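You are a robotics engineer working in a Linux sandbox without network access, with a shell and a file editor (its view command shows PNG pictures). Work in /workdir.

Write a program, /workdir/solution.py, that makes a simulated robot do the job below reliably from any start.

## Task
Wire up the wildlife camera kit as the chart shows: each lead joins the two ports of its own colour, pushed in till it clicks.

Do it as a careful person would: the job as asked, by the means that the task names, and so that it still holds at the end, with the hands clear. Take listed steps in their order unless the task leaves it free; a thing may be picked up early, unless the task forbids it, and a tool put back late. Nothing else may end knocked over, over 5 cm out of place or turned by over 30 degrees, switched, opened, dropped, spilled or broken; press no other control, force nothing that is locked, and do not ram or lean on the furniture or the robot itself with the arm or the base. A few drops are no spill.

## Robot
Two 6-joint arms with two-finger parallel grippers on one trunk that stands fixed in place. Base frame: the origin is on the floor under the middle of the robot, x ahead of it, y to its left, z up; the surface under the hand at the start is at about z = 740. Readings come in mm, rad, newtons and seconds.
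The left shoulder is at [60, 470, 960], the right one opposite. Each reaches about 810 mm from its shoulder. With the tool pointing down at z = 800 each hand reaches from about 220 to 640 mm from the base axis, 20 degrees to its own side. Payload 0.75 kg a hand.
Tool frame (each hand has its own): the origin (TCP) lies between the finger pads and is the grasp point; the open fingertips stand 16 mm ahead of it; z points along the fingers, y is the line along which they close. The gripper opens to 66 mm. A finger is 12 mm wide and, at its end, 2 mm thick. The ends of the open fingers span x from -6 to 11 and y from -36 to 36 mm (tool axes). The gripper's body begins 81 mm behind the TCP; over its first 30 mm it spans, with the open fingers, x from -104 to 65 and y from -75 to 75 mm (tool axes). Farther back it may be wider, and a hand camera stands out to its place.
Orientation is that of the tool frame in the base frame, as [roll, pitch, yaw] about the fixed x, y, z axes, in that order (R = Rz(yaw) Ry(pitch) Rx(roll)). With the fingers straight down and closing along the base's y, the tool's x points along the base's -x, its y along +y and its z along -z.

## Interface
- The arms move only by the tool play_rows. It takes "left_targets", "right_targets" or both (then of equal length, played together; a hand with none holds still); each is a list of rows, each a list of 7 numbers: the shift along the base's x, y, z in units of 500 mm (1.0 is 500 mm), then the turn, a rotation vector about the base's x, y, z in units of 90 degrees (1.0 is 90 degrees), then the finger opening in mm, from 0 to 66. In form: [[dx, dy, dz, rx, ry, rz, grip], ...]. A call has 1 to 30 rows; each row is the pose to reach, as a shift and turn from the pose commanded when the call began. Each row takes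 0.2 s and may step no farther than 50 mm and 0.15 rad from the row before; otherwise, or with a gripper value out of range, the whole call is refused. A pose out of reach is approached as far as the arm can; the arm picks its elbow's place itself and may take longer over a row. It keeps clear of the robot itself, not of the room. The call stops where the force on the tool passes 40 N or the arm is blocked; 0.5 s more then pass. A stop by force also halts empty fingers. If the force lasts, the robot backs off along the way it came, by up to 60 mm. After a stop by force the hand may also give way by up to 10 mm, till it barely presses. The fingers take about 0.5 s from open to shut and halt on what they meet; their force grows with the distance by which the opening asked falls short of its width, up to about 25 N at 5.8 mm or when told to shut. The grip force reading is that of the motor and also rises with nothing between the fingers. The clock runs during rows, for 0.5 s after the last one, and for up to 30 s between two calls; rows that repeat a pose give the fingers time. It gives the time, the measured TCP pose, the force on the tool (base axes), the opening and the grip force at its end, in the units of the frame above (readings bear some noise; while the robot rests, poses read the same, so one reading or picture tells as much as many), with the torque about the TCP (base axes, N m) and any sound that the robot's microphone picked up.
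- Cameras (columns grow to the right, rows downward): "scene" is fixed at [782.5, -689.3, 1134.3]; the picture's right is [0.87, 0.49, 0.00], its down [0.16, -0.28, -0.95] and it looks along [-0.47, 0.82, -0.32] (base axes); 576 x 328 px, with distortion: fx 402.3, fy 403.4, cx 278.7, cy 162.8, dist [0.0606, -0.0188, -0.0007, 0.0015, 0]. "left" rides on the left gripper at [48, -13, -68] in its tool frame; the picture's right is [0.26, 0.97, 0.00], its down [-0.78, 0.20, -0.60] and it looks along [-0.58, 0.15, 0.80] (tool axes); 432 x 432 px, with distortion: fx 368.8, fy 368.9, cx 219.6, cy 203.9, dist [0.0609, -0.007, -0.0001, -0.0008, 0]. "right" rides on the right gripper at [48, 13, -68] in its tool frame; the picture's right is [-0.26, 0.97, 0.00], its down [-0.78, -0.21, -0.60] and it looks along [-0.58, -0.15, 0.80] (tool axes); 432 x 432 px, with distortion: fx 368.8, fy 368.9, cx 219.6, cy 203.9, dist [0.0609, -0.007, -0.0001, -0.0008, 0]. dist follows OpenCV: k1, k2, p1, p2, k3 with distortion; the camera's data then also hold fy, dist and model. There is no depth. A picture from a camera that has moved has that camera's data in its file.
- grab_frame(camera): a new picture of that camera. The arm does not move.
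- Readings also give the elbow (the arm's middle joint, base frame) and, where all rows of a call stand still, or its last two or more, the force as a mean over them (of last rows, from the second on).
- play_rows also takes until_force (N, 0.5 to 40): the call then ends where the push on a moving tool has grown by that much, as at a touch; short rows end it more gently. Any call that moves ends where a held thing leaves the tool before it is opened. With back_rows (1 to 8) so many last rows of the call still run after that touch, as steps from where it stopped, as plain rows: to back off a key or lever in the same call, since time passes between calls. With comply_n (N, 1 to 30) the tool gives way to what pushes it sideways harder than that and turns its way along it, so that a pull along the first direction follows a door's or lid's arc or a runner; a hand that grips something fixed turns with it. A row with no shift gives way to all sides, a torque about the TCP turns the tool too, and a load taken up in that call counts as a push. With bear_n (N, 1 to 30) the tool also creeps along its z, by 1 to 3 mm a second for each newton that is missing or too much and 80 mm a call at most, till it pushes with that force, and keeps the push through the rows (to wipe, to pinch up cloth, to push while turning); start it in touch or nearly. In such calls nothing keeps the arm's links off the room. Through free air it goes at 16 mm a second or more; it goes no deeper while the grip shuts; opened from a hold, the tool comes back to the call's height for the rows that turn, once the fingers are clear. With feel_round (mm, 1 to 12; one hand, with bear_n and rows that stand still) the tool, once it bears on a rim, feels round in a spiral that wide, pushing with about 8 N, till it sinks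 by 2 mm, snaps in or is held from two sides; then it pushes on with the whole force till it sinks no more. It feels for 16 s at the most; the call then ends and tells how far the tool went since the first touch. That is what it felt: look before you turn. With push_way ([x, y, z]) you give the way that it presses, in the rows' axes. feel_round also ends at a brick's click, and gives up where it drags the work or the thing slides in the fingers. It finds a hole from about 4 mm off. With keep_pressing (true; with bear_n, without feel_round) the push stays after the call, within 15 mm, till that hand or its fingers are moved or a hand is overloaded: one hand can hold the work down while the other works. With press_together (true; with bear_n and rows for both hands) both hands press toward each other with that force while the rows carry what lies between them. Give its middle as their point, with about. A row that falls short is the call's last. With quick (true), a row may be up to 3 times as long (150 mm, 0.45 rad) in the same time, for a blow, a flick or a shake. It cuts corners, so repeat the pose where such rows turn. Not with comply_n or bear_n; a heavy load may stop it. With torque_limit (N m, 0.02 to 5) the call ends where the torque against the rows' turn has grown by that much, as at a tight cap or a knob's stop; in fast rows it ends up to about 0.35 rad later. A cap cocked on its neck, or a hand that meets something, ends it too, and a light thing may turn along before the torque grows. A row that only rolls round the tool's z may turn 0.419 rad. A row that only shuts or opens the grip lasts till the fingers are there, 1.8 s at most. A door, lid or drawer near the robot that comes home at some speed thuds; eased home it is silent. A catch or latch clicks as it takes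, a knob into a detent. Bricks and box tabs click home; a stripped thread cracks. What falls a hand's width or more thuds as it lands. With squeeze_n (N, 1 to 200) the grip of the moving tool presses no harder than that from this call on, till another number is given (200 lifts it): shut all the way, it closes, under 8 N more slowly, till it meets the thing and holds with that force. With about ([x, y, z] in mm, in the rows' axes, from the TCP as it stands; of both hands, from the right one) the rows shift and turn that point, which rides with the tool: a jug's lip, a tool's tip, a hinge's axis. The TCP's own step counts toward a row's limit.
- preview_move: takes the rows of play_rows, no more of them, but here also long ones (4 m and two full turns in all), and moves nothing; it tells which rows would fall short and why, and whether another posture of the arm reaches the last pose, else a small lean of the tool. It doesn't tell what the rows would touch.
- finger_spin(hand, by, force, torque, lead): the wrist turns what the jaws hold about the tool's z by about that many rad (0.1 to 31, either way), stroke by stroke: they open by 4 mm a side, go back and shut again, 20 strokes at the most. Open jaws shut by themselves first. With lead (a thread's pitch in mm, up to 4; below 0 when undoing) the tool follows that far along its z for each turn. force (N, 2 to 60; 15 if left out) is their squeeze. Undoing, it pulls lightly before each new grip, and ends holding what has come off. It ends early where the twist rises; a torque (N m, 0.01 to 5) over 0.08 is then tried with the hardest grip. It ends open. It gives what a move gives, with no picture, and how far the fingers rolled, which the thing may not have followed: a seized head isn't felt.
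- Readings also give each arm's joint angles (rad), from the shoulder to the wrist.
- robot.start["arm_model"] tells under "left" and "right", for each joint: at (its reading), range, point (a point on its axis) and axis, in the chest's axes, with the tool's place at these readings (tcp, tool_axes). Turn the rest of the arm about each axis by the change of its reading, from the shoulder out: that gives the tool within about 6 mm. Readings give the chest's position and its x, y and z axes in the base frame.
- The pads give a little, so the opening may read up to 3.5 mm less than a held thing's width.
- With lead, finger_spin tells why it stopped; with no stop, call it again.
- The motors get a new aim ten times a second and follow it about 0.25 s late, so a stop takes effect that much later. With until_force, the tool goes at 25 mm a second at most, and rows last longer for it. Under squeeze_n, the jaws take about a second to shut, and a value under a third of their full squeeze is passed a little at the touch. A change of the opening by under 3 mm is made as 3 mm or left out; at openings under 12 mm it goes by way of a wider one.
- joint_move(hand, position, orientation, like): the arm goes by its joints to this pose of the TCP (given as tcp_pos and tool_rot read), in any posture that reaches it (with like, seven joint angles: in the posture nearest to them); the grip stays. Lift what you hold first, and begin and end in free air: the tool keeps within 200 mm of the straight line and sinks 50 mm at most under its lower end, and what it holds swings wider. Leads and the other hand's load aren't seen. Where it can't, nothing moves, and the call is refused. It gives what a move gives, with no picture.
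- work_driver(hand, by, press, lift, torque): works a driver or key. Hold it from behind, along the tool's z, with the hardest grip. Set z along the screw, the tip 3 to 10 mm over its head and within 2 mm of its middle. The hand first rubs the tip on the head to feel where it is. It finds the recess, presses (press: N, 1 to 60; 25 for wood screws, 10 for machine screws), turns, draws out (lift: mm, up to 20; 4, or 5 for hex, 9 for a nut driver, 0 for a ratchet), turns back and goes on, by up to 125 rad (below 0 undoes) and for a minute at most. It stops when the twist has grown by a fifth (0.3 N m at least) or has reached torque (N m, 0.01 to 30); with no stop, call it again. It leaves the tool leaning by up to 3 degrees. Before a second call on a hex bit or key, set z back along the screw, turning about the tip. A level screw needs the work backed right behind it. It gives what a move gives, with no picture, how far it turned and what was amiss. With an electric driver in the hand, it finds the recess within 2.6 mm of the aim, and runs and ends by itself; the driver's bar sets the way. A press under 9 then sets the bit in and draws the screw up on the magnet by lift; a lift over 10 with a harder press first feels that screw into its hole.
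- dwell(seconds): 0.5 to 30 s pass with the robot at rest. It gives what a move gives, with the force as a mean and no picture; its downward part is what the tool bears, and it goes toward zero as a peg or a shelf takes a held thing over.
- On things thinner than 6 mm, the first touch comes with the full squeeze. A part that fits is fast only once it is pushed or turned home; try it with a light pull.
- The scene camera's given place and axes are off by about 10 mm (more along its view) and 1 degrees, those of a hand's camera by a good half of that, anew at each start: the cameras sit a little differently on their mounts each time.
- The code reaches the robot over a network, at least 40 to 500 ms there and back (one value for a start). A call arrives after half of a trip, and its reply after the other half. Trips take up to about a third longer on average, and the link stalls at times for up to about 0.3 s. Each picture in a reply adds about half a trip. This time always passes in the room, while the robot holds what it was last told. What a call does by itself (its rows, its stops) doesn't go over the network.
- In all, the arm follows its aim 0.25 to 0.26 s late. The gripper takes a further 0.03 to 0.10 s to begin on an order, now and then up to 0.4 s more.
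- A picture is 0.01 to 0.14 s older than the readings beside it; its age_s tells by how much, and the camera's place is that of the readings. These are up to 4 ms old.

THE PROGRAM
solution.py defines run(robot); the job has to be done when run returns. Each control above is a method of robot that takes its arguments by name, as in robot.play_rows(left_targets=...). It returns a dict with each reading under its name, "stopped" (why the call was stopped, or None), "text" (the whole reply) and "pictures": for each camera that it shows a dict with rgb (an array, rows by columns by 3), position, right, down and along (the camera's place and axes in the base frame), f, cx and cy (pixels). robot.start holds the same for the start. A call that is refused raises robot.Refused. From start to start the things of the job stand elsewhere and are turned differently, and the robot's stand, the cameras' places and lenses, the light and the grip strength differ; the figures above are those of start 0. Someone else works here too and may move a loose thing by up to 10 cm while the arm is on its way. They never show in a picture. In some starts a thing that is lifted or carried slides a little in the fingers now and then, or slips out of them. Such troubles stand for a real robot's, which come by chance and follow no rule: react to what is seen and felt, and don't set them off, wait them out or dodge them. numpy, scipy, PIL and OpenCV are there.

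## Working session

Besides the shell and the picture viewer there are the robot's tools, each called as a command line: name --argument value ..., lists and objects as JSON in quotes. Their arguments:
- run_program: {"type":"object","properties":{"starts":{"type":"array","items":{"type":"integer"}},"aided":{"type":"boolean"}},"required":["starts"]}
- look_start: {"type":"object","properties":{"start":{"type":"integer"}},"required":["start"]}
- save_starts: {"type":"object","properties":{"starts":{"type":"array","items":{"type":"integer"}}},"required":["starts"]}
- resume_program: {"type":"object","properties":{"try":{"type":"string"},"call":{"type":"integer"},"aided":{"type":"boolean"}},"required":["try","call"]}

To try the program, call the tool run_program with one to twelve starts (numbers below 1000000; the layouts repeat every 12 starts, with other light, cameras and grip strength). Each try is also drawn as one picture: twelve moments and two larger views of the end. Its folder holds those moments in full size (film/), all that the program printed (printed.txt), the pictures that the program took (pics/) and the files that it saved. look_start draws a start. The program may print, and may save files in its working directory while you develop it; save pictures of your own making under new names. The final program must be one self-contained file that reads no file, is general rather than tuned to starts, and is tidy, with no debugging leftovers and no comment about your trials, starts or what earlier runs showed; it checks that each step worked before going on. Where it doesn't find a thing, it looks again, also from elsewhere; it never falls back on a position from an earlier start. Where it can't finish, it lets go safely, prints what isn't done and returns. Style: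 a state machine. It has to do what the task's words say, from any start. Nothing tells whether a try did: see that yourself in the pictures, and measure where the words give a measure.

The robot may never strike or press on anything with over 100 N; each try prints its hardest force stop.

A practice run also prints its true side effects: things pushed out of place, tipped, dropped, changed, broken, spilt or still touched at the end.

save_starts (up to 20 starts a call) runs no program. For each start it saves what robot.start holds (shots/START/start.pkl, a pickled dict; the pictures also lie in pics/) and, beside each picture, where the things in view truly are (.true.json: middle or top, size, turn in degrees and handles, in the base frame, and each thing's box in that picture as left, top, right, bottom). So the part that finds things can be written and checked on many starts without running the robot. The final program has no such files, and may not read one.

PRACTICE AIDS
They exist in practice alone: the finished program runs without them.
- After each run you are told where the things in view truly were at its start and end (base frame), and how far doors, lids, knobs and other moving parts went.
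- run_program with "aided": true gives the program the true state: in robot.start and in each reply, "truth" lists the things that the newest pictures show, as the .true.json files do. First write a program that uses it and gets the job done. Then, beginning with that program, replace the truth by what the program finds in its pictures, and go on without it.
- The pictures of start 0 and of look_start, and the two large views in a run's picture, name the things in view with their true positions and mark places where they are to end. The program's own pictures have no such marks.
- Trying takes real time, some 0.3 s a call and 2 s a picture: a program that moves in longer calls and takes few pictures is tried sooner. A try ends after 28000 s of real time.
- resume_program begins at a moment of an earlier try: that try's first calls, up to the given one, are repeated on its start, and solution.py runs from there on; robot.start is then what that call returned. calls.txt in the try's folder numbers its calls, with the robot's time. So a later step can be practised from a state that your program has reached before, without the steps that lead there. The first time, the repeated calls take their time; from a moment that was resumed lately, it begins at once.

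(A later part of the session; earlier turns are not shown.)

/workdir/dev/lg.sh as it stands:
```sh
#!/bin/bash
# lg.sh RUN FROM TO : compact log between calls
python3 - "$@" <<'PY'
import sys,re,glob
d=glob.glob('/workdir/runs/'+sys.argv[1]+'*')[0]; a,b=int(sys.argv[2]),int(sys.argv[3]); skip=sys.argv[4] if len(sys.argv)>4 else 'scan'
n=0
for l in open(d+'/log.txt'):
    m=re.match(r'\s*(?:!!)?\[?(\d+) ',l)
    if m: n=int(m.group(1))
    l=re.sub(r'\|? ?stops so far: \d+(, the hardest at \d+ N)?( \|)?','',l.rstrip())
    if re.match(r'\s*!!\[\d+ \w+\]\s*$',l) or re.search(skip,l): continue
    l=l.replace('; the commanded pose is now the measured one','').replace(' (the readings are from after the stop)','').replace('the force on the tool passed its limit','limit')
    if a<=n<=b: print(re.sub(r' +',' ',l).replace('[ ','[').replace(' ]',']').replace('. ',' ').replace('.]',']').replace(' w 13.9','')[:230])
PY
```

```bash
cd /workdir; cat src/60_job.py
```

```text
# ----------------------------------------------------------------------------------- the job

TRIES_PER_LEAD = 16
SURELY_IN = 6.0  # a tip that reads deeper than this is in the hole, not against the face
# Where the tip is aimed, across and up from the middle of the hole, one try after the other.
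AIMS = ((0, 0), (0, 0), (0, 1.3), (0, -1.3), (1.2, 0), (-1.2, 0), (0, 2.5), (0, -2.5))
# How the plug is rocked, in pitch and yaw, while its pin is stuck.
ROCKS = np.radians(((2, 0), (-2, 0), (0, 1.5), (0, -1.5), (4, 0), (-4, 0), (2, 1.5), (-2, -1.5),
                    (-2, 1.5), (2, -1.5), (6.5, 0), (-6.5, 0)))


class Job:
    """The state machine. Each state is a method that returns the next one."""

    def __init__(self, robot):
        self.robot = robot
        self.hands = [Hand(robot, side) for side in SIDES]
        self.site = self.room = None
        self.hand = None  # the hand at work; the other one rests
        self.colour = self.port = None  # the lead and the port at work
        self.held = None  # the pose of the plug in that hand, in the tool frame
        self.mouth = None  # the pose of that port as that hand sees it
        self.pick = self.entry = None  # the plans for taking the plug and for entering the port
        self.order = COLOURS
        self.views = {hand: [] for hand in self.hands}
        self.plugs = {colour: [] for colour in COLOURS}  # loose plugs as last seen
        self.hints = {colour: [] for colour in COLOURS}  # where lost plugs are likely to be
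        self.tries = dict.fromkeys(COLOURS, 0)
        self.misses = 0  # failed grasps in a row
        self.doubted = []  # ports that have to be looked at
        self.inspections = 0

    def work(self):
        state = self.find_row
        after_trouble = {self.find_row: self.report, self.calibrate: self.park, self.overview: self.choose,
                         self.recover: self.free_hand, self.free_hand: self.park, self.park: self.report}
        while state:
            try:
                state = state()
            except (Setback, self.robot.Refused) as trouble:
                print(f"Setback in {state.__name__}: {trouble}")
                state = after_trouble.get(state, self.recover)

    # ---- moving and looking

    def rest_pose(self, hand):
        return Pose([260, math.copysign(450, hand.chain.shoulder[1]), 1050], tool_axes(0, 0))

    def use(self, hand):
        """Takes the other hand to its rest, and this one too if a stop has put it out of step."""
        if self.hand and not (self.hand is hand and hand.in_step):
            self.hand.follow(self.room.route(self.hand, self.rest_pose(self.hand)))
            self.hand.swing_to(self.rest_pose(self.hand))
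        self.hand = hand

    def travel(self, hand, goal, opening):
        self.use(hand)
        if abs(opening - hand.opening) > 1:
            # The fingers open only where there is room for it.
            if self.room.margin(hand, hand.q, opening) < 10:
                hand.follow(self.room.route(hand, hand.chain.within_reach(
                    self.room.clearing(hand.pose.at_height(max(hand.pose.p[2], CARRY_Z + 45))))))
            hand.opening = opening
        hand.follow(self.room.route(hand, goal))

    def carry_to(self, goal):
        points = np.concatenate([plug_points(self.colour), TAIL])
        self.hand.follow(self.room.route(self.hand, goal, self.held(points)))

    def look_with(self, hand, aim, length, postures):
        """A view of a point, or None if the hand cannot get one."""
        tool = self.room.viewpoint(hand, aim, length, postures)
        if tool is None:
            return None
        try:
            self.travel(hand, tool, 66)
        except NoWay:
            return None
        return hand.look()

    def look_at(self, aim, length, postures):
        """The same with the nearer hand, or with the one at work if that is not much farther."""
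        hands = sorted(self.hands, key=lambda h: distance(h.chain.shoulder, aim) - 150 * (h is self.hand))
        return next(filter(None, (self.look_with(hand, aim, length, postures) for hand in hands)), None)

    def scan(self, aim):
        """Looks down at a place on the table and notes the loose plugs there."""
        aim = np.array([max(aim[0], PLATE_X + 70), aim[1], TABLE_Z])
        view = self.look_at(aim, 320, [(self.site.yaw + swing, tilt) for tilt in (-0.35, -0.15, 0.05, 0.3)
                                       for swing in (0, 0.6, -0.6, 1.2, -1.2)])
        for colour in COLOURS if view else ():
            found = [fit.pose for fit in find_plugs(view, colour, lambda spot: self.is_loose(view, spot))]
            hidden = cv2.dilate(sum(finger_shadows(view, view.hand.width)), np.ones((61, 61)))
            for plug in self.plugs[colour]:
                pixel = view.project([plug.p])
                in_sight = view.shows(pixel, 40).all() and not sample(hidden, pixel).any()
                if not in_sight and all(distance(plug.p, new.p) > 25 for new in found):
                    found.append(plug)
            self.plugs[colour] = found[:len(self.open_ports(colour))]
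        return view

    def is_loose(self, view, spot):
        """Whether something seen at this spot lies on the table, rather than being in a port."""
        raised = view.at_height(view.project(spot), PORT_Z - 5)
        stubs = [self.site.pose_of(port)(port.plug([-20, 0, 0])) for port in self.site.row if port.plug]
        return (-260 < self.site.frame.local(spot)[0] < -6 and spot[0] > PLATE_X
                and all(distance(raised, stub) > 30 for stub in stubs))

    def table_spots(self, near):
        """Places from which to search the table, the nearest to a point first."""
        middle = self.site.frame.local(np.mean([port.p for port in self.site.row], 0))[1]
        spots = self.site.frame(grid([-125], middle + np.arange(-320, 321, 160), [0]))
        return sorted(spots, key=lambda spot: distance(spot, near))

    def open_ports(self, colour):
        return [port for port in self.site.ports_of(colour) if not port.plug]

    def lose_track(self, hints=()):
        """The lead at work has been moved, so its loose plugs have to be found anew."""
        self.hints[self.colour] = [*hints, *(plug.p for plug in self.plugs[self.colour])]
        self.plugs[self.colour] = []

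    def grasp(self, pick, sight):
        """Closes a hand on a plug, which it sights again on the way down."""
        hand, plug = pick.hand, pick.plug
        self.travel(hand, hover_pose(plug @ pick.grip), GRASP_OPENING + 5)
        for height in (HOVER, 16, 0, 0, 0):
            tool = hover_pose(plug @ pick.grip, height)
            if height == 16:
                hand.settle(tool, 1.5)
            elif height == 0:
                if hand.pose.local(tool.p)[2] > 9:
                    hand.go(hover_pose(tool, 6))
                hand.go(tool, free=False)
            plug = sight(hand.look(), plug, 21 if height == HOVER else 5)
            if plug is None:
                raise Setback(f"the {self.colour} plug is not where it was seen")
            hand.opening = GRASP_OPENING
            if self.room.margin_at(hand, plug @ pick.grip, hand.opening) < 0:
                raise Setback(f"there is no room to grasp the {self.colour} plug")
            held = hand.pose.inverse() @ plug
            error = np.abs(plug.R.T @ (plug(pick.grip.p) - hand.pose.p))
            if (error < (3.5, 2.5, 2)).all():
                break
        if (error > (6, 4.5, 4.5)).any():
            raise Setback(f"the fingers did not get round the {self.colour} plug")
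        hand.grip(0)
        # The pads centre the body and set it square between them.
        self.held = Pose(held.p * [1, 0, 1], turn([0, math.atan2(-held.R[2, 0], held.R[0, 0]), 0]))
        self.check_width()

    def sight_lying(self, view, plug, reach):
        """The pose of a plug that lies flat on the table, or else on something, near a guess."""
        steps = np.linspace(-reach, reach, 15)
        shifts, turns = grid(steps, steps, [0]), grid([0], [0], steps[::2] / 50)
        flat = Pose(plug.p, level(math.atan2(plug.R[1, 0], plug.R[0, 0])))
        fit = track_plug(view, self.colour, flat, sum(finger_shadows(view, view.hand.width)),
                         (shifts, turns, (8, 8, 2, 0.01, 0.01, 0.2)), (shifts, turns, (8, 8, 4, 0.2, 0.2, 0.2)))
        return fit and fit.pose

    def sight_plugged(self, view, plug, reach):
        """The pose of a plug that is in the port at work, near a guess."""
        mouth, sideways = self.site.pose_of(self.port), (-2, 0, 2)
        plug = mouth.stepped([mouth.local(plug.p)[0], 0, 0], [roll_of(mouth.inverse() @ plug), 0, 0])
        shifts, turns = grid(np.linspace(-reach, reach, 21), sideways, sideways), grid(np.arange(-3, 4) / 4, [0], [0])
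        fit = track_plug(view, self.colour, plug, sum(finger_shadows(view, view.hand.width), ring_shadow(view, mouth)),
                         (shifts, turns, (8, 1.5, 1.5, 0.3, 0.003, 0.003)))
        return fit and fit.pose

    def check_width(self):
        if not 11 < self.hand.width < 16.2:
            raise Setback(f"the {self.colour} plug is not squarely in the fingers")

    def check_hold(self):
        """Looks at the plug in the hand, which may have slid; gives the view."""
        self.check_width()
        view, steps = self.hand.look(), np.linspace(-12, 12, 13)
        hidden = finger_shadows(view, 2 * BODY[1])[0] + ring_shadow(view, self.site.pose_of(self.port))
        fit = track_plug(view, self.colour, view.tool @ self.held, hidden,
                         (np.zeros((1, 3)), np.zeros((1, 3)), (0.7, 0.3, 0.7, 0.01, 0.008, 0.008)),
                         (grid(steps, [0], steps), grid([0], steps / 24, [0]), (6, 0.3, 4, 0.01, 0.2, 0.008)))
        if fit:
            self.held = view.tool.inverse() @ fit.pose
        return view

    def sight_port(self, view, sigma):
        """Measures the hole in a view of the hand that holds the plug."""
        hidden = sum(finger_shadows(view, 2 * BODY[1]), view.shadow((view.tool @ self.held)(plug_points(self.colour))))
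        mouth = track_ring(view, self.colour, self.mouth, sigma, cv2.dilate(hidden, np.ones((7, 7))))
        self.mouth = mouth or self.mouth
        return mouth is not None

    def tool_at(self, depth, across=0.0, up=0.0, rock=(0, 0)):
        plug = entering(self.colour, depth, self.entry.roll, self.entry.slant)
        pivot = max(0, depth - 4)
        mouth = self.mouth.stepped([pivot, across, up], [0, *rock]).stepped([-pivot, 0, 0])
        return mouth @ plug @ self.held.inverse()

    @property
    def tip(self):
        """The tip of the held plug in the frame of the port."""
        return self.mouth.local((self.hand.pose @ self.held)([BODY[0] + PIN[self.colour], 0, 0]))

    def stand(self):
        """A pose before the port, as far out as there is room, in which the plug leaves the ring in sight."""
        stands = (self.tool_at(*stand) for stand in ((-24, 0, -4), (-18, 0, -6), (-13, 0, -6), (-9, 0, 0),
                                                     (-9, -8, 0), (-9, 8, 0), (-6, 0, 0)))
        return max(stands, key=lambda tool: min(10, self.room.margin_at(self.hand, tool, 0, self.held(TAIL))))

    def let_go(self):
        """Opens the fingers and draws them back."""
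        hand = self.hand
        hand.relax()
        hand.grip(GRASP_OPENING)
        self.held = None
        ways_out = [hand.pose.stepped([0, 0, -30], [0, 0, 0]).moved(shift)
                    for shift in (np.zeros(3), -12 * self.site.frame.R[:, 0], 12 * UP, [12, 0, 0])]
        hand.go(max(map(hand.chain.within_reach, ways_out),
                    key=lambda tool: min(12, self.room.margin_at(hand, tool, hand.opening))))

    # ---- states: getting to know the table

    def find_row(self):
        """Looks round from high up till the row of ports is in sight."""
        rings = []
        for k, (x, y, heading, tilt) in enumerate((
                (300, 190, -0.6, 0.1), (290, 190, 0.1, 0.0), (260, 250, 0.7, -0.1), (330, 300, -0.9, 0.3),
                (240, 150, 0.0, 0.3), (400, 250, 0.0, 0.3), (380, 380, 0.6, 0.2))):
            for hand, sign in zip(self.hands, (1, -1)):
                hand.swing_to(Pose([x, sign * y, 1000], tool_axes(sign * heading, tilt)))
                self.views[hand].append(hand.look())
                rings += [ring for colour in COLOURS for ring in find_rings(self.views[hand][-1], colour)]
            self.site = Site.from_rings(self.hands, rings)
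            if self.site and k > 0:
                break
        for hand in self.hands:
            hand.swing_to(self.rest_pose(hand))
        if not self.site:
            raise Setback("the ports are not in sight")
        for view in itertools.chain(*self.views.values()):
            self.site.add_view(view)
        self.site.adjust()
        return self.calibrate

    def calibrate(self):
        """Takes both hands along the row, to find every port and the errors of arms and cameras."""
        postures = itertools.cycle(((0.5, 0.45, 210), (-0.5, 0.05, 240), (0.0, 0.3, 170),
                                    (0.6, 0.0, 230), (-0.55, 0.45, 200)))
        for sweep in range(3):
            for hand, sign in zip(self.hands, (1, -1)):
                for side in sign * (np.arange(-540, 541, 90) + 30 * sweep):
                    self.view_row(hand, self.site.frame([0, side, PORT_Z - TABLE_Z]), postures)
                if all(view.hand is not hand for view, _ in self.site.fingers):
                    self.site.add_fingers(self.views[hand])
                self.site.adjust()
            if self.site.complete and len(self.site.fingers) == 2:
                break
        if not self.site.complete:
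            raise Setback("not all eight ports are in sight")
        return self.overview

    def view_row(self, hand, aim, postures):
        site = self.site
        if min(distance(port.p, aim) for port in site.row) > (70 if site.complete else 170):
            return
        swing, tilt, length = next(postures)
        self.room = Room(site)
        view = self.look_with(hand, aim, length, [(site.yaw + s, t) for t in (tilt, 0.25, 0.0, 0.5, -0.25)
                                                  for s in (swing, 0, -swing)])
        if view:
            self.views[hand].append(view)
            site.add_view(view)
            site.adjust(3)

    def overview(self):
        self.room = Room(self.site)
        for spot in self.table_spots(self.site.frame([0, math.copysign(900, self.hand.pose.p[1]), 0])):
            self.scan(spot)
        # The leads nearest to the devices come first, before plugs and cables hang over them.
        self.order = sorted(COLOURS, key=lambda colour: -max(
            (self.site.frame.local(plug.p)[0] for plug in self.plugs[colour]), default=-300))
        return self.choose

    # ---- states: plugging in

    def choose(self):
        """Decides on the next step for the first lead that is not done."""
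        todo = [colour for colour in self.order if self.tries[colour] < TRIES_PER_LEAD
                and not all(port.clicked for port in self.site.ports_of(colour))]
        if not todo and self.inspections < 3:
            self.doubted, self.inspections = self.site.row, self.inspections + 1
        if self.doubted:
            return self.inspect
        if not todo:
            return self.park
        self.colour = colour = min(todo, key=lambda colour: self.tries[colour] // 8)
        self.tries[colour] += 1
        self.port = self.mouth = None
        self.room, planner = Room(self.site), Planner(self.site, self.hands)
        for port in self.site.ports_of(colour):
            if port.plug and not port.clicked:
                self.pick = planner.regrip(port)
                if not self.pick:
                    raise Setback(f"no hand can get at the {colour} plug in its port")
                return self.regrip
        if not self.plugs[colour]:
            self.search()
        ports, picks = self.open_ports(colour), []
        for plug, port in itertools.product(self.plugs[colour], ports):
            pick = planner.pick(plug, port, planner.least_cost(port) + 4)
            if pick:
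                crossed = len(ports) == 2 and (self.site.frame.R[:, 1] @ plug.R[:, 0] > 0) != (port is ports[0])
                picks.append((pick.cost - planner.least_cost(port) + 5 * crossed + 0.3 * (pick.hand is not self.hand), pick))
        if not picks or self.misses >= 2:
            return self.tow
        self.pick = min(picks, key=lambda pair: pair[0])[1]
        return self.take_up

    def search(self):
        """Looks for the loose plugs of the lead at work, first where they are likely to be."""
        ports, hints = self.site.ports_of(self.colour), list(self.hints[self.colour])
        for port in ports:
            if port.plug:
                reach = SPAN[self.colour] - 60
                hints = [port.p + (hint - port.p) * min(1, reach / distance(hint, port.p)) for hint in hints]
        for spot in hints + self.table_spots((hints + [ports[0].p])[0]):
            self.scan(spot)
            if len(self.plugs[self.colour]) == len(self.open_ports(self.colour)):
                break

    def take_up(self):
        self.port = self.pick.port
        self.misses += 1
        self.grasp(self.pick, self.sight_lying)
        self.plugs[self.colour].remove(self.pick.plug)
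        self.lose_track()
        self.hand.go(self.hand.chain.within_reach(hover_pose(self.hand.pose, 30)))
        self.check_hold()
        self.misses = 0
        return self.carry

    def carry(self):
        """Brings the plug before its port and measures both."""
        self.entry = Planner(self.site, self.hands).entry(self.hand, self.port, self.held)
        if not self.entry:
            raise Setback(f"held like this, the {self.colour} plug cannot reach its port")
        self.mouth = self.site.pose_of(self.port)
        before, stand = self.held, self.stand()
        self.carry_to(stand)
        for shift in ((0, 0, 0), (0, 0, -5), (0, 5, 0), (0, -5, 0)):
            self.hand.settle(stand.moved(self.mouth.R @ shift), 2.5)
            seen = self.sight_port(self.check_hold(), 2.0)
            if np.linalg.norm(before.way_to(self.held) * [1, 1, 1, 50, 50, 50]) > 5:
                return self.carry
            if seen:
                return self.enter
        raise Setback(f"the {self.colour} port is not in sight")

    def enter(self):
        """Creeps up to the hole and tries till the pin is in it."""
        hand, axis = self.hand, self.mouth.R[:, 0]
        for aim in AIMS:
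            hand.go(self.tool_at(-7, *aim))
            hand.settle(self.tool_at(-4.5, *aim), 1.2)
            self.sight_port(hand.look(), 0.8)
            for depth in (-3, -1.5):
                hand.go(self.tool_at(depth, *aim))
            for depth in (1, 3.5):
                hand.go(self.tool_at(depth, *aim), free=False)
            for force in (1, 2.5, 4, 6, 8):
                if self.tip[0] > SURELY_IN or distance(self.tip[1:], aim) > 3.5:
                    break
                hand.press(self.tool_at(self.tip[0] + 2, *aim), self.mouth.p, force * axis)
            self.check_width()
            if self.tip[0] > SURELY_IN:
                self.mouth = self.mouth.stepped([0, *self.tip[1:]])
                return self.push
            hand.go(self.tool_at(-6, *self.tip[1:]), free=False)
            if aim in AIMS[1::3]:
                hand.go(self.stand())
                self.sight_port(self.check_hold(), 1.5)
        raise Setback(f"the {self.colour} pin does not find its hole")

    def push(self):
        """Pushes along the pin till it clicks: rocking where it jams, and harder where it is tight."""
        hand, pin, force, stalls = self.hand, PIN[self.colour], 2.0, 0
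        rock, rocks = np.zeros(2), list(ROCKS)
        self.room, hand.clicked = Room(self.site, self.port), False
        while not hand.clicked and stalls < 4 and self.tip[0] < pin + 4:
            depth, across, up = self.tip
            self.port.plug = entering(self.colour, min(depth, pin), self.entry.roll)
            goal = self.tool_at(depth + (4 if force < 6 else 2), across / 2, up / 2, rock)
            if pin - 3 > depth > holding_depth(self.colour) and self.room.margin_at(hand, goal, 0) < LEAST_MARGIN:
                break
            stopped = hand.press(goal, self.mouth.p, force * self.mouth.R[:, 0])
            self.check_width()
            if self.tip[0] - depth > 1.0:
                continue
            if force > 6 and rocks and depth < holding_depth(self.colour):
                rock = rocks.pop(0)
                force += 0.5
            elif stopped or force >= MOST_PUSH or np.linalg.norm(hand.force) > 37:
                rock, stalls = ROCKS[stalls] / 2, stalls + 1
            else:
                force = min(force + 2.5, MOST_PUSH)
        return self.release

    def release(self):
        port, hand = self.port, self.hand
        hand.relax()
        depth = self.tip[0]
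        port.clicked = hand.clicked and depth > PIN[self.colour] - 4
        port.plug = entering(self.colour, PIN[self.colour] if port.clicked else depth, self.entry.roll)
        self.let_go()
        return self.choose

    def regrip(self):
        """Takes a new hold of a plug that is part way in."""
        self.port = port = self.pick.port
        self.room = Room(self.site, port)
        try:
            self.grasp(self.pick, self.sight_plugged)
        except Setback:
            self.doubted = [port]
            raise
        # The plug is in line with its port, so the port's axis is where the hand has the plug.
        mouth = self.site.pose_of(port)
        plug = mouth.inverse() @ self.hand.pose @ self.held
        self.mouth, self.entry = mouth.stepped([0, *plug.p[1:]]), Entry(roll_of(plug), 0.0, 0.0)
        return self.push

    def tow(self):
        """Draws a plug that cannot be taken where it lies to a better place, by its cable."""
        self.misses, plan = 0, self.plan_tow()
        if plan is None:
            self.lose_track()
            raise Setback(f"no hand can get at the {self.colour} lead")
        hand = plan.hand
        self.travel(hand, hover_pose(plan.pinch), GRASP_OPENING)
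        self.lose_track([plan.place.p])
        self.touch_down(plan.pinch)
        hand.grip(0)
        if hand.width < 2:
            raise Setback(f"the fingers missed the {self.colour} cable")
        hand.follow(hand.chain.route(hand.q, plan.pinch.moved(18 * UP)) or [hand.q])
        hand.follow(self.room.route(hand, plan.drop.moved(18 * UP), low=True))
        hand.go(plan.drop.moved(3 * UP))
        self.let_go()
        return self.choose

    def plan_tow(self):
        """Looks along the lead, from its loose end on, till there is a way to tow it."""
        ports, planner, cable = self.site.ports_of(self.colour), Planner(self.site, self.hands), []
        start = ([plug.p for plug in self.plugs[self.colour]] + self.hints[self.colour] + [ports[0].p])[0]
        for spot in [start] + self.table_spots(start):
            view = self.scan(spot)
            cable += find_cable(view, self.colour) if view else []
            ends = [plug.p for plug in self.plugs[self.colour]]
            for end, port in itertools.product(ends, self.open_ports(self.colour)):
                plan = planner.tow(port, end, cable)
                if plan:
                    return plan
        # A plug that is not in sight is taken to lie beyond the farthest stretch of its cable.
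        for piece in sorted(cable, key=lambda piece: -min(distance(piece.p, port.p) for port in ports))[:1]:
            end = piece.p + 50 * unit((piece.p - ports[0].p) * [1, 1, 0])
            return planner.tow(self.open_ports(self.colour)[0], end, cable)
        return None

    def touch_down(self, tool):
        """Lowers the open fingers in small steps till their tips rest on the table."""
        hand = self.hand
        hand.go(tool.moved(12 * UP))
        for height in range(5, -10, -2):
            hand.go(tool.moved(height * UP), free=height > 3)
            if hand.pose.p[2] - tool.p[2] - height > 2:
                break
        hand.relax()

    # ---- states: troubles and the end

    def recover(self):
        """Lets go of whatever the hand has, in its port or on the table."""
        hand = self.hand
        if self.held is not None and 11 < hand.width < 19:
            if self.mouth and self.tip[0] > SURELY_IN and np.linalg.norm(self.tip[1:]) < 5:
                return self.release
            if self.mouth and np.linalg.norm(self.tip) < 12:
                hand.go(self.tool_at(-8, *self.tip[1:]), free=False)
            self.lay_down()
        return self.free_hand

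    def lay_down(self):
        """Puts the plug in the hand down where it can be taken anew."""
        hand, planner = self.hand, Planner(self.site, self.hands)
        plug = hand.pose @ self.held
        if plug.p[2] > LYING_Z + 12:
            front = self.site.pose_of(self.port).at_height(LYING_Z)
            places = [self.room.clearing(front.stepped([-100, y, 0], [0, 0, yaw]))
                      for yaw in (0, 0.6, -0.6) for y in (0, 60, -60)]
            tools = [place.moved(3 * UP) @ self.held.inverse() for place in places]
            tool = min(tools, key=lambda tool: planner.grasp_cost(self.room, hand, tool))
            self.carry_to(tool.moved(30 * UP))
            hand.go(tool, free=False)

    def free_hand(self):
        """Opens the fingers, gets clear, and notes what has to be looked at again."""
        hand = self.hand
        self.lose_track([hand.pose.p] if hand.opening == 0 else [])
        if self.port and self.port.plug and self.port not in self.doubted:
            self.doubted.append(self.port)
        if hand.opening == 0 or hand.pose.p[2] < CARRY_Z - 15:
            self.let_go()
        return self.choose

    def inspect(self):
        """Looks whether the plugs are in their ports, and how deep."""
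        self.room, sound = Room(self.site), True
        while self.doubted:
            port = self.doubted.pop()
            if port.plug:
                self.colour, self.port = port.colour, port
                self.inspect_port(port)
                sound &= port.clicked
        if sound and self.inspections:
            self.inspections = math.inf
        return self.choose

    def inspect_port(self, port):
        mouth, pin = self.site.pose_of(port), PIN[port.colour]
        for swing in (0.5, -0.5, 0.0):
            view = self.look_at(mouth([-15, 0, 0]), 190, [(self.site.yaw + s, tilt) for tilt in (-0.1, 0.15, 0.4)
                                                          for s in (swing, 0, -swing)])
            if view is None:
                continue
            if any(distance(middle, port.p) < 12 for middle in find_rings(view, port.colour)):
                port.plug, port.clicked = None, False
                self.lose_track([port.p])
                return
            seen = self.sight_plugged(view, mouth @ port.plug, pin)
            if seen:
                plug = mouth.inverse() @ seen
                depth = plug([BODY[0] + pin, 0, 0])[0]
                port.clicked &= depth > pin - 4
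                port.plug = entering(port.colour, pin if port.clicked else depth, roll_of(plug))
                return

    def park(self):
        """Opens the hand at work if it is still shut, and takes it to its rest."""
        if self.hand and self.hand.opening == 0:
            self.hand.grip(GRASP_OPENING)
        self.use(None)
        return self.report

    def report(self):
        for colour in COLOURS:
            if not (self.site and self.site.complete and all(p.clicked for p in self.site.ports_of(colour))):
                print(f"Not done: the {colour} lead is not plugged in at both ends.")
        return None


def run(robot):
    Job(robot).work()
```

```bash
cd /workdir; cat src/20_vision.py; cat src/40_site.py
```

```text
# ------------------------------------------------------------------------------------ vision

HUES = {"yellow": (49, 9), "red": (2, 11), "blue": (219, 11), "green": (130, 26)}
LEAST_SATURATION = {"yellow": 0.48, "red": 0.55, "blue": 0.47, "green": 0.33}
SHEEN = 0.6  # pixels along the rim of a plug in which gloss hides its colour

# Points of a model's outline, their outward normals in the picture, and the edges found there.
Edges = namedtuple("Edges", "points normals pixels")
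Fit = namedtuple("Fit", "pose edges share rms spread")


def sample(image, pixels):
    pixels = np.asarray(pixels, np.float32)
    rows = pixels.reshape(-1, pixels.shape[-2], 2)
    values = cv2.remap(image, rows, None, cv2.INTER_LINEAR, borderMode=cv2.BORDER_REPLICATE)
    return values.reshape(pixels.shape[:-1])


class View:
    """An undistorted, white-balanced picture with the pose of its camera."""

    def __init__(self, picture):
        axes = squared_up(np.column_stack([picture[k] for k in ("right", "down", "along")]))
        self.pose = Pose(picture["position"], axes)
        self.focal = np.array([picture["f"], picture.get("fy", picture["f"])], float)
        self.centre = np.array([picture["cx"], picture["cy"]], float)
        lens = np.vstack([np.column_stack([np.diag(self.focal), self.centre]), UP])
        distortion = np.array(picture.get("dist", np.zeros(5)), float)
        rgb = cv2.undistort(np.ascontiguousarray(picture["rgb"][..., :3]), lens, distortion)
        rgb = cv2.GaussianBlur(rgb.astype(np.float32), (0, 0), 0.8)
        top = rgb.max(2)
        grey = (top > 60) & (top < 240) & (top - rgb.min(2) < 0.3 * top)
        cast = np.median(rgb[grey], 0) if grey.sum() > 2000 else np.ones(3)
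        self.rgb = (rgb * (cast.mean() / cast) ** 0.8).astype(np.float32)
        self.hsv = cv2.cvtColor(self.rgb / 255, cv2.COLOR_RGB2HSV)
        self.size = np.array(rgb.shape[1::-1])
        self.bloom = 0.25  # pixels by which a coloured patch looks too wide

    def project(self, points):
        local = self.pose.local(points)
        return local[..., :2] / np.maximum(local[..., 2:], 1e-3) * self.focal + self.centre

    def scale(self, points):
        """Pixels per mm at these points."""
        return self.focal[0] / np.maximum(self.pose.local(points)[..., 2], 1e-3)

    def at_height(self, pixels, z):
        """Where the rays through these pixels meet a level plane."""
        flat = (np.asarray(pixels, float) - self.centre) / self.focal
        rays = np.concatenate([flat, np.ones_like(flat[..., :1])], -1) @ self.pose.R.T
        return self.pose.p + rays * (z - self.pose.p[2]) / np.minimum(rays[..., 2:], -1e-3)

    def shows(self, pixels, margin=4):
        return ((pixels > margin) & (pixels < self.size - 1 - margin)).all(-1)

    def shadow(self, points):
        """The part of the picture that a convex thing with these corners covers."""
        mask = np.zeros(self.size[::-1], np.float32)
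        pixels = np.clip(self.project(points), -4000, 4000).astype(np.int32)
        return cv2.fillConvexPoly(mask, cv2.convexHull(pixels), 1)

    def mask(self, colour):
        hue, width = HUES[colour]
        h, s, v = cv2.split(self.hsv)
        near = np.abs((h - hue + 180) % 360 - 180) < width
        mask = (near & (s > LEAST_SATURATION[colour]) & (s * v > 0.09)).astype(np.float32)
        return cv2.morphologyEx(mask, cv2.MORPH_CLOSE, np.ones((3, 3), np.uint8))

    def strength(self, colour):
        """How much of the colour each pixel holds."""
        r, g, b = cv2.split(self.rgb)
        if colour == "yellow":
            amount = np.minimum(r, g) - b - np.maximum(2 * np.abs(0.9 * r - g) - 0.3 * r, 0)
        else:
            own, *others = {"red": (r, g, b), "green": (g, r, b), "blue": (b, r, g)}[colour]
            amount = own - np.maximum(*others)
        return np.maximum(amount, 0)

    def misfit(self, points, edges):
        """Pixels by which points lie outside their edges, and the gradient of that by each point."""
        local = self.pose.local(points)
        lateral = edges.normals * self.focal / local[:, 2:]
        axial = -(lateral * local[:, :2]).sum(1) / local[:, 2]
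        error = ((self.project(points) - edges.pixels) * edges.normals).sum(1) + self.bloom
        return error, np.column_stack([lateral, axial]) @ self.pose.R.T


def outward_normals(view, pose, points, tangents, outward):
    pixels = view.project(pose(points))
    along = view.project(pose(points + 0.1 * tangents)) - pixels
    normals = unit(along[:, ::-1] * [1, -1])
    away = view.project(pose(points + 0.1 * outward)) - pixels
    return normals * np.sign((normals * away).sum(1))[:, None]


def ring_outline(view, pose):
    angles = np.linspace(0, math.tau, 48, endpoint=False)
    outward = np.column_stack([0 * angles, np.cos(angles), np.sin(angles)])
    points = RING_RADIUS * outward
    return points, outward_normals(view, pose, points, np.cross([1, 0, 0], outward), outward)


def plug_outline(view, pose):
    """The silhouette of a plug's body, without the part that its boot and cable may cover."""
    eye = pose.local(view.pose.p)
    corners = grid(*[(-1, 1)] * 3) * (BODY - BODY_ROUNDING)
    pixels = view.project(pose(corners))
    hull = cv2.convexHull(pixels.astype(np.float32), returnPoints=False).ravel()
    starts, ends = corners[hull], corners[np.roll(hull, -1)]
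    sides = unit(np.cross(starts - eye, ends - eye))
    sides *= np.sign((sides * starts).sum(1))[:, None]
    rows = list(zip(starts, unit(sides + np.roll(sides, 1, 0))))
    for a, b, side, length in zip(starts, ends, sides, distance(pixels[hull], pixels[np.roll(hull, -1)])):
        count = int(np.clip(length / 4, 1, 12))
        rows += [(a + (k + 0.5) / count * (b - a), side) for k in range(count)]
    cores, outward = np.array(rows).transpose(1, 0, 2)
    points = cores + (BODY_ROUNDING - SHEEN / view.scale(pose.p)) * outward
    sights = unit(points - eye)
    tail = grid(np.arange(-16, -45, -3), [0], [0])
    free = np.linalg.norm(np.cross(tail - eye, sights[:, None]), axis=2).min(1) > 5.2
    return points[free], outward_normals(view, pose, points, np.cross(sights, outward), outward)[free]


def finger_outline(opening):
    """The outline function of the two fingertips as a hand's own camera sees them."""
    half = opening / 2
    lines = (([-1.3, half, 16], [-0.36, 0.1, -1], 30, [-1, -0.3, 0]),
             ([-1.3, half, 16], [1, 0, 0], 9, [0, -0.5, 1]),
             ([8.6, half + 2, 16], [0.2, 0.43, -1], 16, [1, 0.3, 0]))
    one = np.array([(np.add(start, np.multiply(t, way)), way, outward)
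                    for start, way, length, outward in lines for t in np.linspace(1, length, 8)])
    points, tangents, outward = np.concatenate([one, one * [1, -1, 1]]).transpose(1, 0, 2)
    return lambda view, pose: (points, outward_normals(view, pose, points, tangents, outward))


def trace_edges(image, pixels, normals, reach):
    """Along each normal, the place where the image falls off, and whether there is one."""
    steps = np.arange(-reach - 3, reach + 3.01, 0.5)
    profile = sample(image, pixels[:, None] + steps[:, None] * normals[:, None])
    inner, outer, middles = profile[:, :-12], profile[:, 12:], steps[6:-6]
    fall = (profile[:, 4:-8] - profile[:, 8:-4]) * (1 - 0.4 * (middles / reach) ** 2)
    fall *= (outer < 0.5 * inner) & (inner > 14)
    best = fall.argmax(1)
    window = np.take_along_axis(profile, best[:, None] + np.arange(13), 1)
    high, low = window[:, :3].mean(1, keepdims=True), window[:, -3:].mean(1, keepdims=True)
    filled = np.clip((window[:, 1:-1] - low) / np.maximum(high - low, 1), 0, 1).sum(1)
    return pixels + (middles[best] - 2.75 + 0.5 * filled)[:, None] * normals, fall.max(1) > 6


def align(view, edges, guess, sigmas, state, tolerance):
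    """Refines the step from a guessed pose that lays the points on their edges."""
    prior = np.diag(np.asarray(sigmas, float) ** -2)
    for width in tolerance * np.array([2, 2, 1, 1, 1, 1]):
        pose = guess.stepped(state[:3], state[3:])
        points = pose(edges.points)
        error, gradient = view.misfit(points, edges)
        slope = np.hstack([gradient @ guess.R, np.cross(points - pose.p, gradient) @ guess.R])
        weighted = slope.T / (0.6 * (1 + (error / width) ** 2)) ** 2
        information = weighted @ slope + prior
        state = state - np.linalg.solve(information, weighted @ error + prior @ state)
    return state, error, np.sqrt(np.diag(np.linalg.inv(information)))


def fit_outline(view, image, outline, guess, sigmas, reaches=(10, 6, 3, 3), hidden=None, start=None):
    """The pose near a guess (sigmas along its own axes) at which an outline fits the image."""
    state = np.zeros(6) if start is None else Pose().way_to(guess.inverse() @ start)
    for reach in reaches:
        pose = guess.stepped(state[:3], state[3:])
        points, normals = outline(view, pose)
        pixels = view.project(pose(points))
        visible = view.shows(pixels)
        if hidden is not None and len(points):
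            visible &= sample(hidden, pixels) < 0.5
        if visible.sum() < 6:
            return None
        found, good = trace_edges(image, pixels, normals, reach)
        good &= visible & view.shows(found)
        if good.sum() < 6:
            return None
        edges = Edges(points[good], normals[good], found[good])
        state, error, spread = align(view, edges, guess, sigmas, state, max(0.7, reach / 3))
    close = np.abs(error) < 1.3
    if close.sum() < 6:
        return None
    return Fit(guess.stepped(state[:3], state[3:]), Edges(*(part[close] for part in edges)),
               close.sum() / visible.sum(), math.sqrt(np.mean(error[close] ** 2)), spread)


def best_shift(view, image, outline, guess, shifts, gap, hidden=None):
    """The most contrast across an outline at any of these shifts, and the guess so shifted."""
    points, normals = outline(view, guess)
    pixels = view.project(guess(shifts[:, None] + points))
    contrast = sample(image, pixels - gap * normals) - sample(image, pixels + gap * normals)
    visible = view.shows(pixels, 6) & (True if hidden is None else sample(hidden, pixels) < 0.5)
    contrast = (contrast * visible).mean(1)
    return contrast.max(), guess.stepped(shifts[contrast.argmax()])


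def find_rings(view, colour):
    """The middles of all whole port rings of one colour."""
    mask, strength, middles = view.mask(colour).astype(np.uint8), view.strength(colour), []
    for contour in cv2.findContours(mask, cv2.RETR_EXTERNAL, cv2.CHAIN_APPROX_NONE)[0]:
        if len(contour) < 24 or not view.shows(contour[:, 0], 2).all():
            continue
        centre, sizes, _ = cv2.fitEllipse(contour)
        minor, major = sorted(size + 1 for size in sizes)
        area = cv2.contourArea(contour) + 0.55 * len(contour)
        middle = view.at_height(centre, PORT_Z)
        if (minor < 0.3 * major or abs(area / (math.pi * minor * major / 4) - 1) > 0.08
                or not 0.75 < major / 2 / view.scale(middle) / RING_RADIUS < 1.3):
            continue
        around = grid(*[np.linspace(-1, 1, 7)] * 2) * minor
        hole, ring = (sample(strength, centre + share * around) for share in (0.08, 0.28))
        if hole.min() < 0.8 * np.median(ring):
            middles.append(middle)
    return middles


def ridges(view, mask, z):
    """The middles of the patches and stripes in a mask, taken to lie at z, and their radii."""
    depth = cv2.distanceTransform(mask.astype(np.uint8), cv2.DIST_L2, 5)
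    rows, columns = np.nonzero((depth >= cv2.dilate(depth, np.ones((5, 5))) - 0.2) & (depth > 1))
    spots = view.at_height(np.column_stack([columns, rows]), z)
    scales = view.scale(spots)
    sharp = scales > 0.6
    return spots[sharp], (depth[rows, columns] / scales)[sharp]


def find_plugs(view, colour, plausible):
    """Fits of the plugs of one colour that lie at plausible places on the table, the best first."""
    mask, strength, tried, fits = view.mask(colour), view.strength(colour), [], []
    spots, radii = ridges(view, mask, LYING_Z)
    for k in np.argsort(-radii):
        spot, scale = spots[k], view.scale(spots[k])
        if not 4.6 < radii[k] < 14 or any(distance(spot, t) < 12 for t in tried) or not plausible(spot):
            continue
        tried.append(spot)
        shifts = grid(np.arange(-15, 16, 2.5), (-2, 0, 2), [0])
        contrast, guess = max((best_shift(view, mask, plug_outline, Pose(spot, level(yaw)), shifts, 1.8 * scale)
                               for yaw in np.radians(np.arange(0, 360, 12))), key=lambda pair: pair[0])
        if contrast < 0.4:
            continue
        tail = grid(np.arange(20, 36, 3), [0], [-1])
        ahead, behind = (sample(cv2.dilate(mask, np.ones((3, 3))), view.project(guess(tail * [s, 1, 1]))).mean()
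                         for s in (1, -1))
        if ahead > behind:
            guess = guess.stepped([0, 0, 0], [0, 0, math.pi])
        fit = fit_outline(view, strength, plug_outline, guess, [8, 8, 2, 0.05, 0.06, 0.15],
                          (max(3, 4 * scale), max(3, 2 * scale), 3))
        if (fit and fit.share > 0.6 and abs(ahead - behind) > 0.3 and abs(fit.pose.p[2] - LYING_Z - 2) < 10
                and view.shows(view.project(fit.pose(grid((-13, 13), [0], [0])))).all()):
            fits.append(fit)
    fits.sort(key=lambda fit: -fit.share)
    return [fit for k, fit in enumerate(fits)
            if all(distance(fit.pose.p, better.pose.p) > 13 for better in fits[:k])]


def find_cable(view, colour):
    """Frames along those stretches of a cable that lie on the table clear of other leads."""
    mask, frames = view.mask(colour), []
    spots, radii = ridges(view, mask, CABLE_Z)
    own, foreign = (view.at_height(np.argwhere(part)[:, ::-1], CABLE_Z)
                    for part in (mask, sum(view.mask(other) for other in COLOURS if other != colour)))
    for spot in spots[(radii > 1.4) & (radii < 4.2)]:
        if any(distance(spot, frame.p) < 10 for frame in frames) or (distance(foreign, spot) < 15).sum() > 8:
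            continue
        near = own[distance(own, spot) < 16, :2] - spot[:2]
        (across, along), axes = np.linalg.eigh(near.T @ near / len(near))
        if across < 5 and along > 55 and np.linalg.norm(near.mean(0)) < 3:
            frames.append(Pose(spot, level(math.atan2(axes[1, 1], axes[0, 1]))))
    return frames


def track_plug(view, colour, guess, hidden, *searches):
    """The fit of a plug near a guess, or None.

    Each search holds the shifts and turns to try and the sigmas of the guess. A later, looser
    one counts only if it fits clearly better.
    """
    mask, strength, scale, best = view.mask(colour), view.strength(colour), view.scale(guess.p), None
    for shifts, turns, sigmas in searches:
        if best and best.share > 0.85:
            break
        _, start = max((best_shift(view, mask, plug_outline, guess.stepped([0, 0, 0], rotation), shifts,
                                   1.5 * scale, hidden) for rotation in turns), key=lambda pair: pair[0])
        fit = fit_outline(view, strength, plug_outline, guess, sigmas,
                          (max(3, 2.5 * scale), max(3, 1.5 * scale), 3, 3), hidden, start)
        if fit and len(fit.edges.points) >= 10 and fit.share > (best.share + 0.12 if best else 0.55):
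            best = fit
    return best


def track_ring(view, colour, guess, sigma, hidden):
    """The pose of a partly hidden port near a guess, or None."""
    shifts = grid([0], *[np.linspace(-3, 3, 13) * sigma] * 2)
    _, start = best_shift(view, view.mask(colour), ring_outline, guess, shifts, 4, hidden)
    fit = fit_outline(view, view.strength(colour), ring_outline, guess, [sigma] * 3 + [0.001, 0.01, 0.01],
                      (8, 5, 3, 3), hidden, start)
    return Pose(fit.pose.p, guess.R) if fit and fit.share > 0.6 and len(fit.edges.points) >= 10 else None


def finger_shadows(view, opening):
    """What each finger hides in a view of its own hand, the one nearer to the camera first."""
    half = opening / 2
    finger = np.concatenate([grid((-2, 9), (half - 0.3, half + 2), [16.5]),
                             grid((-24, 20), (half + 5, half + 27), [-45])])
    near = math.copysign(1, view.hand.mount.p[1])
    return [view.shadow(view.tool(finger * [1, sign, 1])) for sign in (near, -near)]


def ring_shadow(view, port):
    """Where the ring of a port lies in a view: there a plug has no outline."""
    angles = np.linspace(0, math.tau, 16, endpoint=False)
    rim = port((RING_RADIUS + 1.5) * np.column_stack([0 * angles, np.cos(angles), np.sin(angles)]))
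    return view.shadow(rim) * (view.pose.local(rim)[:, 2].min() > 20)


def plug_points(colour):
    """The corners of a plug's body and the tip of its pin."""
    return np.concatenate([grid(*[(-1, 1)] * 3) * BODY, grid([BODY[0] + PIN[colour]], (-2, 2), (-2, 2))])


# ------------------------------------------------------------------- ports and calibration

VIEW_SLACK = np.repeat([2.0, 0.005], 3)  # what the calibration leaves open in a single view
HAND_SIGMAS = np.r_[0.015, 0.015, 0.02, 0.035, 0.035, 0.035, [7.0] * 3, [0.009] * 3, 0.2]


class Port:
    def __init__(self, colour, p):
        self.colour, self.p = colour, p
        self.sightings = 0
        self.plug = None  # the pose of the plug that is in it, in the port's frame
        self.clicked = False


class Site:
    """The row of ports. It is estimated together with the errors of both arms and cameras."""

    def __init__(self, hands, origin, yaw):
        self.hands, self.origin, self.yaw = hands, origin, yaw
        self.ports, self.views, self.fingers = [], [], []

    @classmethod
    def from_rings(cls, hands, rings):
        """The row that most of the ring middles lie along, or None if too few agree."""
        rings, best = np.array(rings).reshape(-1, 3), []
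        for a, b in itertools.combinations(rings, 2):
            if distance(a, b) > 200:
                near = rings[np.abs((rings - a) @ unit(np.cross(b - a, UP))) < 25]
                best = max(best, near, key=len)
        if len(best) < 4:
            return None
        origin = best.mean(0)
        normal = np.linalg.svd(best[:, :2] - origin[:2])[2][1]
        normal *= np.sign(normal @ origin[:2])
        return cls(hands, origin, math.atan2(normal[1], normal[0]))

    @property
    def frame(self):
        """On the table under the ports: x into the devices, y along the row."""
        return Pose(self.origin, level(self.yaw)).at_height(TABLE_Z)

    @property
    def row(self):
        return [port for colour in COLOURS for port in self.ports_of(colour)]

    @property
    def complete(self):
        return all(sorted(map(self.in_recorder, self.ports_of(colour))) == [False, True] for colour in COLOURS)

    def in_recorder(self, port):
        return any(0 < distance(port.p, other.p) < 70 for other in self.row)

    def pose_of(self, port):
        return Pose(port.p, level(self.yaw))

    def ports_of(self, colour):
        """The two best seen ports of a colour, the left one first."""
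        own = sorted((p for p in self.ports if p.colour == colour), key=lambda p: -p.sightings)
        return sorted(own[:2], key=lambda port: -self.frame.local(port.p)[1])

    def add_view(self, view):
        """Notes the rings that a view shows."""
        view.rings, view.slack = [], np.zeros(6)
        for colour in COLOURS:
            for middle in find_rings(view, colour):
                if abs(self.frame.local(middle)[0]) > 45:
                    continue
                fit = fit_outline(view, view.strength(colour), ring_outline,
                                  Pose(middle, level(self.yaw)), [30, 30, 30, 0.001, 0.1, 0.15])
                if not fit or fit.share < 0.9 or fit.rms > 0.3 or abs(fit.pose.p[2] - PORT_Z) > 35:
                    continue
                port = next((p for p in self.ports
                             if p.colour == colour and distance(p.p, middle) < 70), None)
                if port is None:
                    port = Port(colour, middle)
                    self.ports.append(port)
                port.sightings += 1
                view.rings.append((port, fit.edges))
        if view.rings:
            self.views.append(view)

    def add_fingers(self, views):
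        """Finds the open fingers in views of one hand, which ties its camera to its fingertips."""
        hand, view = views[0].hand, copy.copy(views[0])
        light = np.percentile([v.rgb.max(2) for v in views], 80, axis=0).astype(np.float32)
        dark = np.maximum(cv2.blur(cv2.dilate(light, np.ones((25, 25))), (9, 9)) - light, 0)
        view.pose, view.bloom, outline = hand.read_mount, 0.0, finger_outline(hand.width)
        _, guess = best_shift(view, -np.log(light + 10), outline, Pose(), grid(*[range(-20, 21, 2)] * 3), 5)
        fit = fit_outline(view, dark, outline, guess, [8, 8, 8, 0.009, 0.009, 0.009], (12, 8, 5, 3, 3))
        if fit and len(fit.edges.points) >= 18:
            self.fingers.append((view, fit.edges))
            hand.mount_error[:3] = -fit.pose.p
            return True
        return False

    def adjust(self, rounds=6):
        """Bundle adjustment over all views so far."""
        count = 28 + 3 * len(self.ports)
        for _ in range(rounds):
            matrix, vector, slacks = np.zeros((count, count)), np.zeros(count), []
            for slope, error in self.prior_terms(count):
                matrix += slope.T @ slope
                vector += slope.T @ error
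            for view in self.views:
                slope, own, error = self.view_terms(view, count)
                inverse = np.linalg.inv(own.T @ own + np.diag(VIEW_SLACK ** -2))
                link, pull = own.T @ slope, own.T @ error + view.slack / VIEW_SLACK ** 2
                matrix += slope.T @ slope - link.T @ inverse @ link
                vector += slope.T @ error - link.T @ inverse @ pull
                slacks.append((view, inverse @ link, inverse @ pull))
            step = -np.linalg.solve(matrix, vector)
            for view, link, pull in slacks:
                view.slack = view.slack - pull - link @ step
            for hand, part in zip(self.hands, step[:26].reshape(2, 13)):
                hand.offsets = hand.offsets + part[:6]
                hand.mount_error = hand.mount_error + part[6:12]
                hand.bloom += part[12]
            self.origin = self.origin + step[27] * self.frame.R[:, 0]
            self.yaw += step[26]
            for port, part in zip(self.ports, step[28:].reshape(-1, 3)):
                port.p = port.p + part
        self.merge_twins()

    def merge_twins(self):
        """A port that was first seen far off its place may have been noted twice."""
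        for port, twin in itertools.combinations(list(self.ports), 2):
            if port.colour == twin.colour and distance(port.p, twin.p) < 35 and {port, twin} <= set(self.ports):
                port.sightings += twin.sightings
                self.ports.remove(twin)
                for view in self.views:
                    view.rings = [(port if seen is twin else seen, edges) for seen, edges in view.rings]

    def prior_terms(self, count):
        """Weighted slopes and errors of what is known without the rings."""
        columns, frame = np.eye(count), self.frame
        for k, hand in enumerate(self.hands):
            values = np.r_[hand.offsets, hand.mount_error, hand.bloom - 0.25]
            yield columns[13 * k:13 * k + 13] / HAND_SIGMAS[:, None], values / HAND_SIGMAS
        for view, edges in self.fingers:
            view.pose, first = view.hand.mount, 13 * self.hands.index(view.hand) + 6
            error, gradient = view.misfit(edges.points, edges)
            slope = -np.hstack([gradient, np.cross(edges.points - view.pose.p, gradient)])
            yield slope @ columns[first:first + 6] / 0.7, error / 0.7
        yield columns[26:28] * [[1], [0.01]], np.zeros(2)
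        for k, port in enumerate(self.ports):
            own, (depth, side, _) = columns[28 + 3 * k:31 + 3 * k], frame.local(port.p)
            slope = [frame.R[:, 0] @ own + side * columns[26] - columns[27], own[2], 0.01 * frame.R[:, 1] @ own]
            weight = 2.0 / (1 + depth ** 2 / 100 + (port.p[2] - PORT_Z) ** 2 / 100)
            yield weight * np.array(slope), weight * np.array([depth, port.p[2] - PORT_Z, 0])

    def view_terms(self, view, count):
        """Weighted slopes (by the shared and by the view's own unknowns) and errors of one view."""
        hand, first = view.hand, 13 * self.hands.index(view.hand)
        hand.place(view)
        view.pose = view.pose.moved(view.slack[:3], view.slack[3:])
        by_hand = np.hstack([hand.chain.jacobian(view.read_q + hand.offsets, view.pose.p),
                             np.kron(np.eye(2), view.tool.R)])
        terms = []
        for port, edges in view.rings:
            points = self.pose_of(port)(edges.points)
            error, gradient = view.misfit(points, edges)
            own = -np.hstack([gradient, np.cross(points - view.pose.p, gradient)])
            slope, column = np.zeros((len(error), count)), 28 + 3 * self.ports.index(port)
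            slope[:, first:first + 13] = np.column_stack([own @ by_hand, np.ones_like(error)])
            slope[:, 26] = np.cross(points - port.p, gradient)[:, 2]
            slope[:, column:column + 3] = gradient
            weight = 1 / math.sqrt(0.4 ** 2 + np.mean(error ** 2))
            terms.append((weight * slope, weight * own, weight * error))
        return [np.concatenate(part) for part in zip(*terms)]
```

```bash
cd /workdir; dev/lg.sh 024_start5 345 410
```

```text
 345 track [-0.4 -0 -0.1]r[0 0.1 0.2] sh 1.00 n 30 rms 0.20
 345 hold [-2.6 -0 16.4]r[-0.3 -160.2 0.1]
[345 441s] carry blue right
 348 tip [-22.1 -1.8 -4] F [1.5 0.3 2.4]
 349 track [-0.1 0 0.2]r[-0.1 -0.1 -0] sh 1.00 n 30 rms 0.31
 349 hold [-2.6 0 16.1]r[-0.3 -160.3 -0.1]
 349 sight True [-0.6 0.8 -0.5] tip [-21.6 -2.6 -3.2]
 entry [0 0] 0.0
[349 455s] enter blue right
 350 tip [-7.9 1.8 -0.7] F [-4.9 -5.8 2.1]
 351 tip [-4.6 1.2 -0.8] F [-5.1 -6.4 1.2]
 352 tip [-3.9 0.4 0.3] F [2.3 2.4 -4.4]
 353 sight True [-0.6 0.2 -0.6] tip [-3.9 1 0.4]
 354 tip [-3.2 1.4 1.4] F [0.6 -0.2 -3.7]
 355 tip [-1.7 0 -2.4] F [-5.5 -6.9 1.6]
 356 tip [0.8 -0.7 -0.9] F [0.6 0.7 -4.9]
 357 tip [2 -0.2 -0] F [-4 -5.6 1.6]
 358 tip [2.3 -0.2 0.1] F [-4.7 -5.1 1] ff 1
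 359 tip [3.6 0.1 -0] F [-8.8 -6.4 2.2] ff 2
 360 tip [4.8 -0 -0.1] F [-9.3 -7.4 0.8] ff 4
 361 tip [7.1 0 0.1] F [-8.4 -5.6 0.6] ff 6
[361 466s] push blue right
 362 tip [8 -0 -0.1] F [-10.7 -8.6 3.6] ff 2
 363 tip [9.3 -0 -0.2] F [-15 -10 4.7] ff 4
 364 tip [9.7 -0 -0.3] F [-15.2 -10.4 5.1] ff 4
 365 tip [10 -0 -0.6] F [-9.9 -0.4 2.8] ff 7
 366 tip [12 -0.1 -0.2] F [-8.8 1 -1.7] ff 10
 !![367 play_rows] heard: snap
 367 tip [13.6 -0.2 -0.2] F [-16.2 -8.3 1.8] ff 10
[367 472s] release blue right
 368 tip [13.4 -0 0.2] F [-4 -5.7 -4.7] ff 0
 369 tip [13.3 0 0.1] F [-0.5 -0.9 -3.8] ff 0
 371 released [-15 0 0]r[0 0 0] True
[371 477s] choose blue right
[371 477s] inspect blue right
 373 track [-1.5 0.2 0.2]r[-2.3 0 -0.1] sh 1.00 n 21 rms 0.37
 373 inspected green [-15 0 0]r[-17.3 0 0] True
 375 track [-0.9 0.5 0.3]r[-3.6 0 -0.1] sh 1.00 n 19 rms 0.36
 375 inspected green [-15 0 0]r[-3.6 0 0] True
 377 track [-4.5 0 -0.1]r[16.6 -0 0] sh 0.83 n 20 rms 0.23
 377 inspected blue [-19.5 0 0]r[16.6 0 0] False
 379 track [-1 -0.7 0.2]r[-4.5 0 -0] sh 1.00 n 18 rms 0.19
 379 inspected blue [-15 0 0]r[-4.5 0 0] True
 381 track [-3.6 -0.4 -0.1]r[15.1 -0 0] sh 0.78 n 18 rms 0.21
 381 inspected red [-15 0 0]r[15.1 0 0] True
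 385 track [-1.5 -0.1 0.4]r[-6.1 -0 0] sh 1.00 n 24 rms 0.25
 385 inspected red [-15 0 0]r[-6.1 0 0] True
 387 track [-3.4 1 -0.3]r[-15 -0 -0] sh 0.87 n 20 rms 0.33
 387 inspected yellow [-15 0 0]r[-15 0 0] True
 389 track [-1.6 0.1 0.2]r[-5.4 0 -0] sh 1.00 n 24 rms 0.10
 389 inspected yellow [-15 0 0]r[-5.4 0 0] True
[389 504s] choose yellow left
 pick blue right [459.7 -230.8 776.1]h0 grip [-6.6 -0 9.8]r[0 170 0] port [479.2 -230.8 776.1] cost 13.2
[389 504s] regrip blue left
 393 track [1.7 -0.3 0.9]r[-17.6 -0 -0] sh 1.00 n 24 rms 0.20
 395 track [0.3 0.7 0.7]r[1.2 0 0] sh 1.00 n 24 rms 0.18
 398 track [0.2 0.6 -0.6]r[-0.1 -0 0] sh 1.00 n 24 rms 0.22
 399 grasped [-7.5 0 10.6]r[0 -170.5 0] wanted [-4.8 0 10.7]r[0 -170 0]
[399 517s] push blue right
 400 tip [12.5 0.5 -0.7] F [-14.7 -8.1 5.7] ff 2
 401 tip [13.2 0.7 -0.8] F [-20.8 -9 8.4] ff 4
 402 tip [13.2 0.7 -0.5] F [-6.1 2.6 -0.7] ff 7
 403 tip [13.2 0.6 -0.7] F [-10.5 0.2 1.4] ff 10
 404 tip [13.3 0.8 -0.8] F [-17.5 -2.9 1.5] ff 12
 405 tip [13.3 0.8 -0.8] F [-21.9 -3.6 3] ff 15
 406 tip [13.3 0.7 -0.9] F [-24.3 -3.1 1.6] ff 17
 407 tip [13.6 0.8 -0.8] F [-26.2 -3.9 4] ff 20
 408 tip [13.6 0.7 -0.9] F [-34.3 -6.2 3] ff 22
 409 tip [13.7 0.6 -0.8] F [-38.2 -8 3.1] ff 24
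 !![410 play_rows] stopped in row 2 (right hand): limit at 40 N
 410 tip [13.3 0.9 -0.7] F [-1.5 -0.8 2.7] ff 24
```

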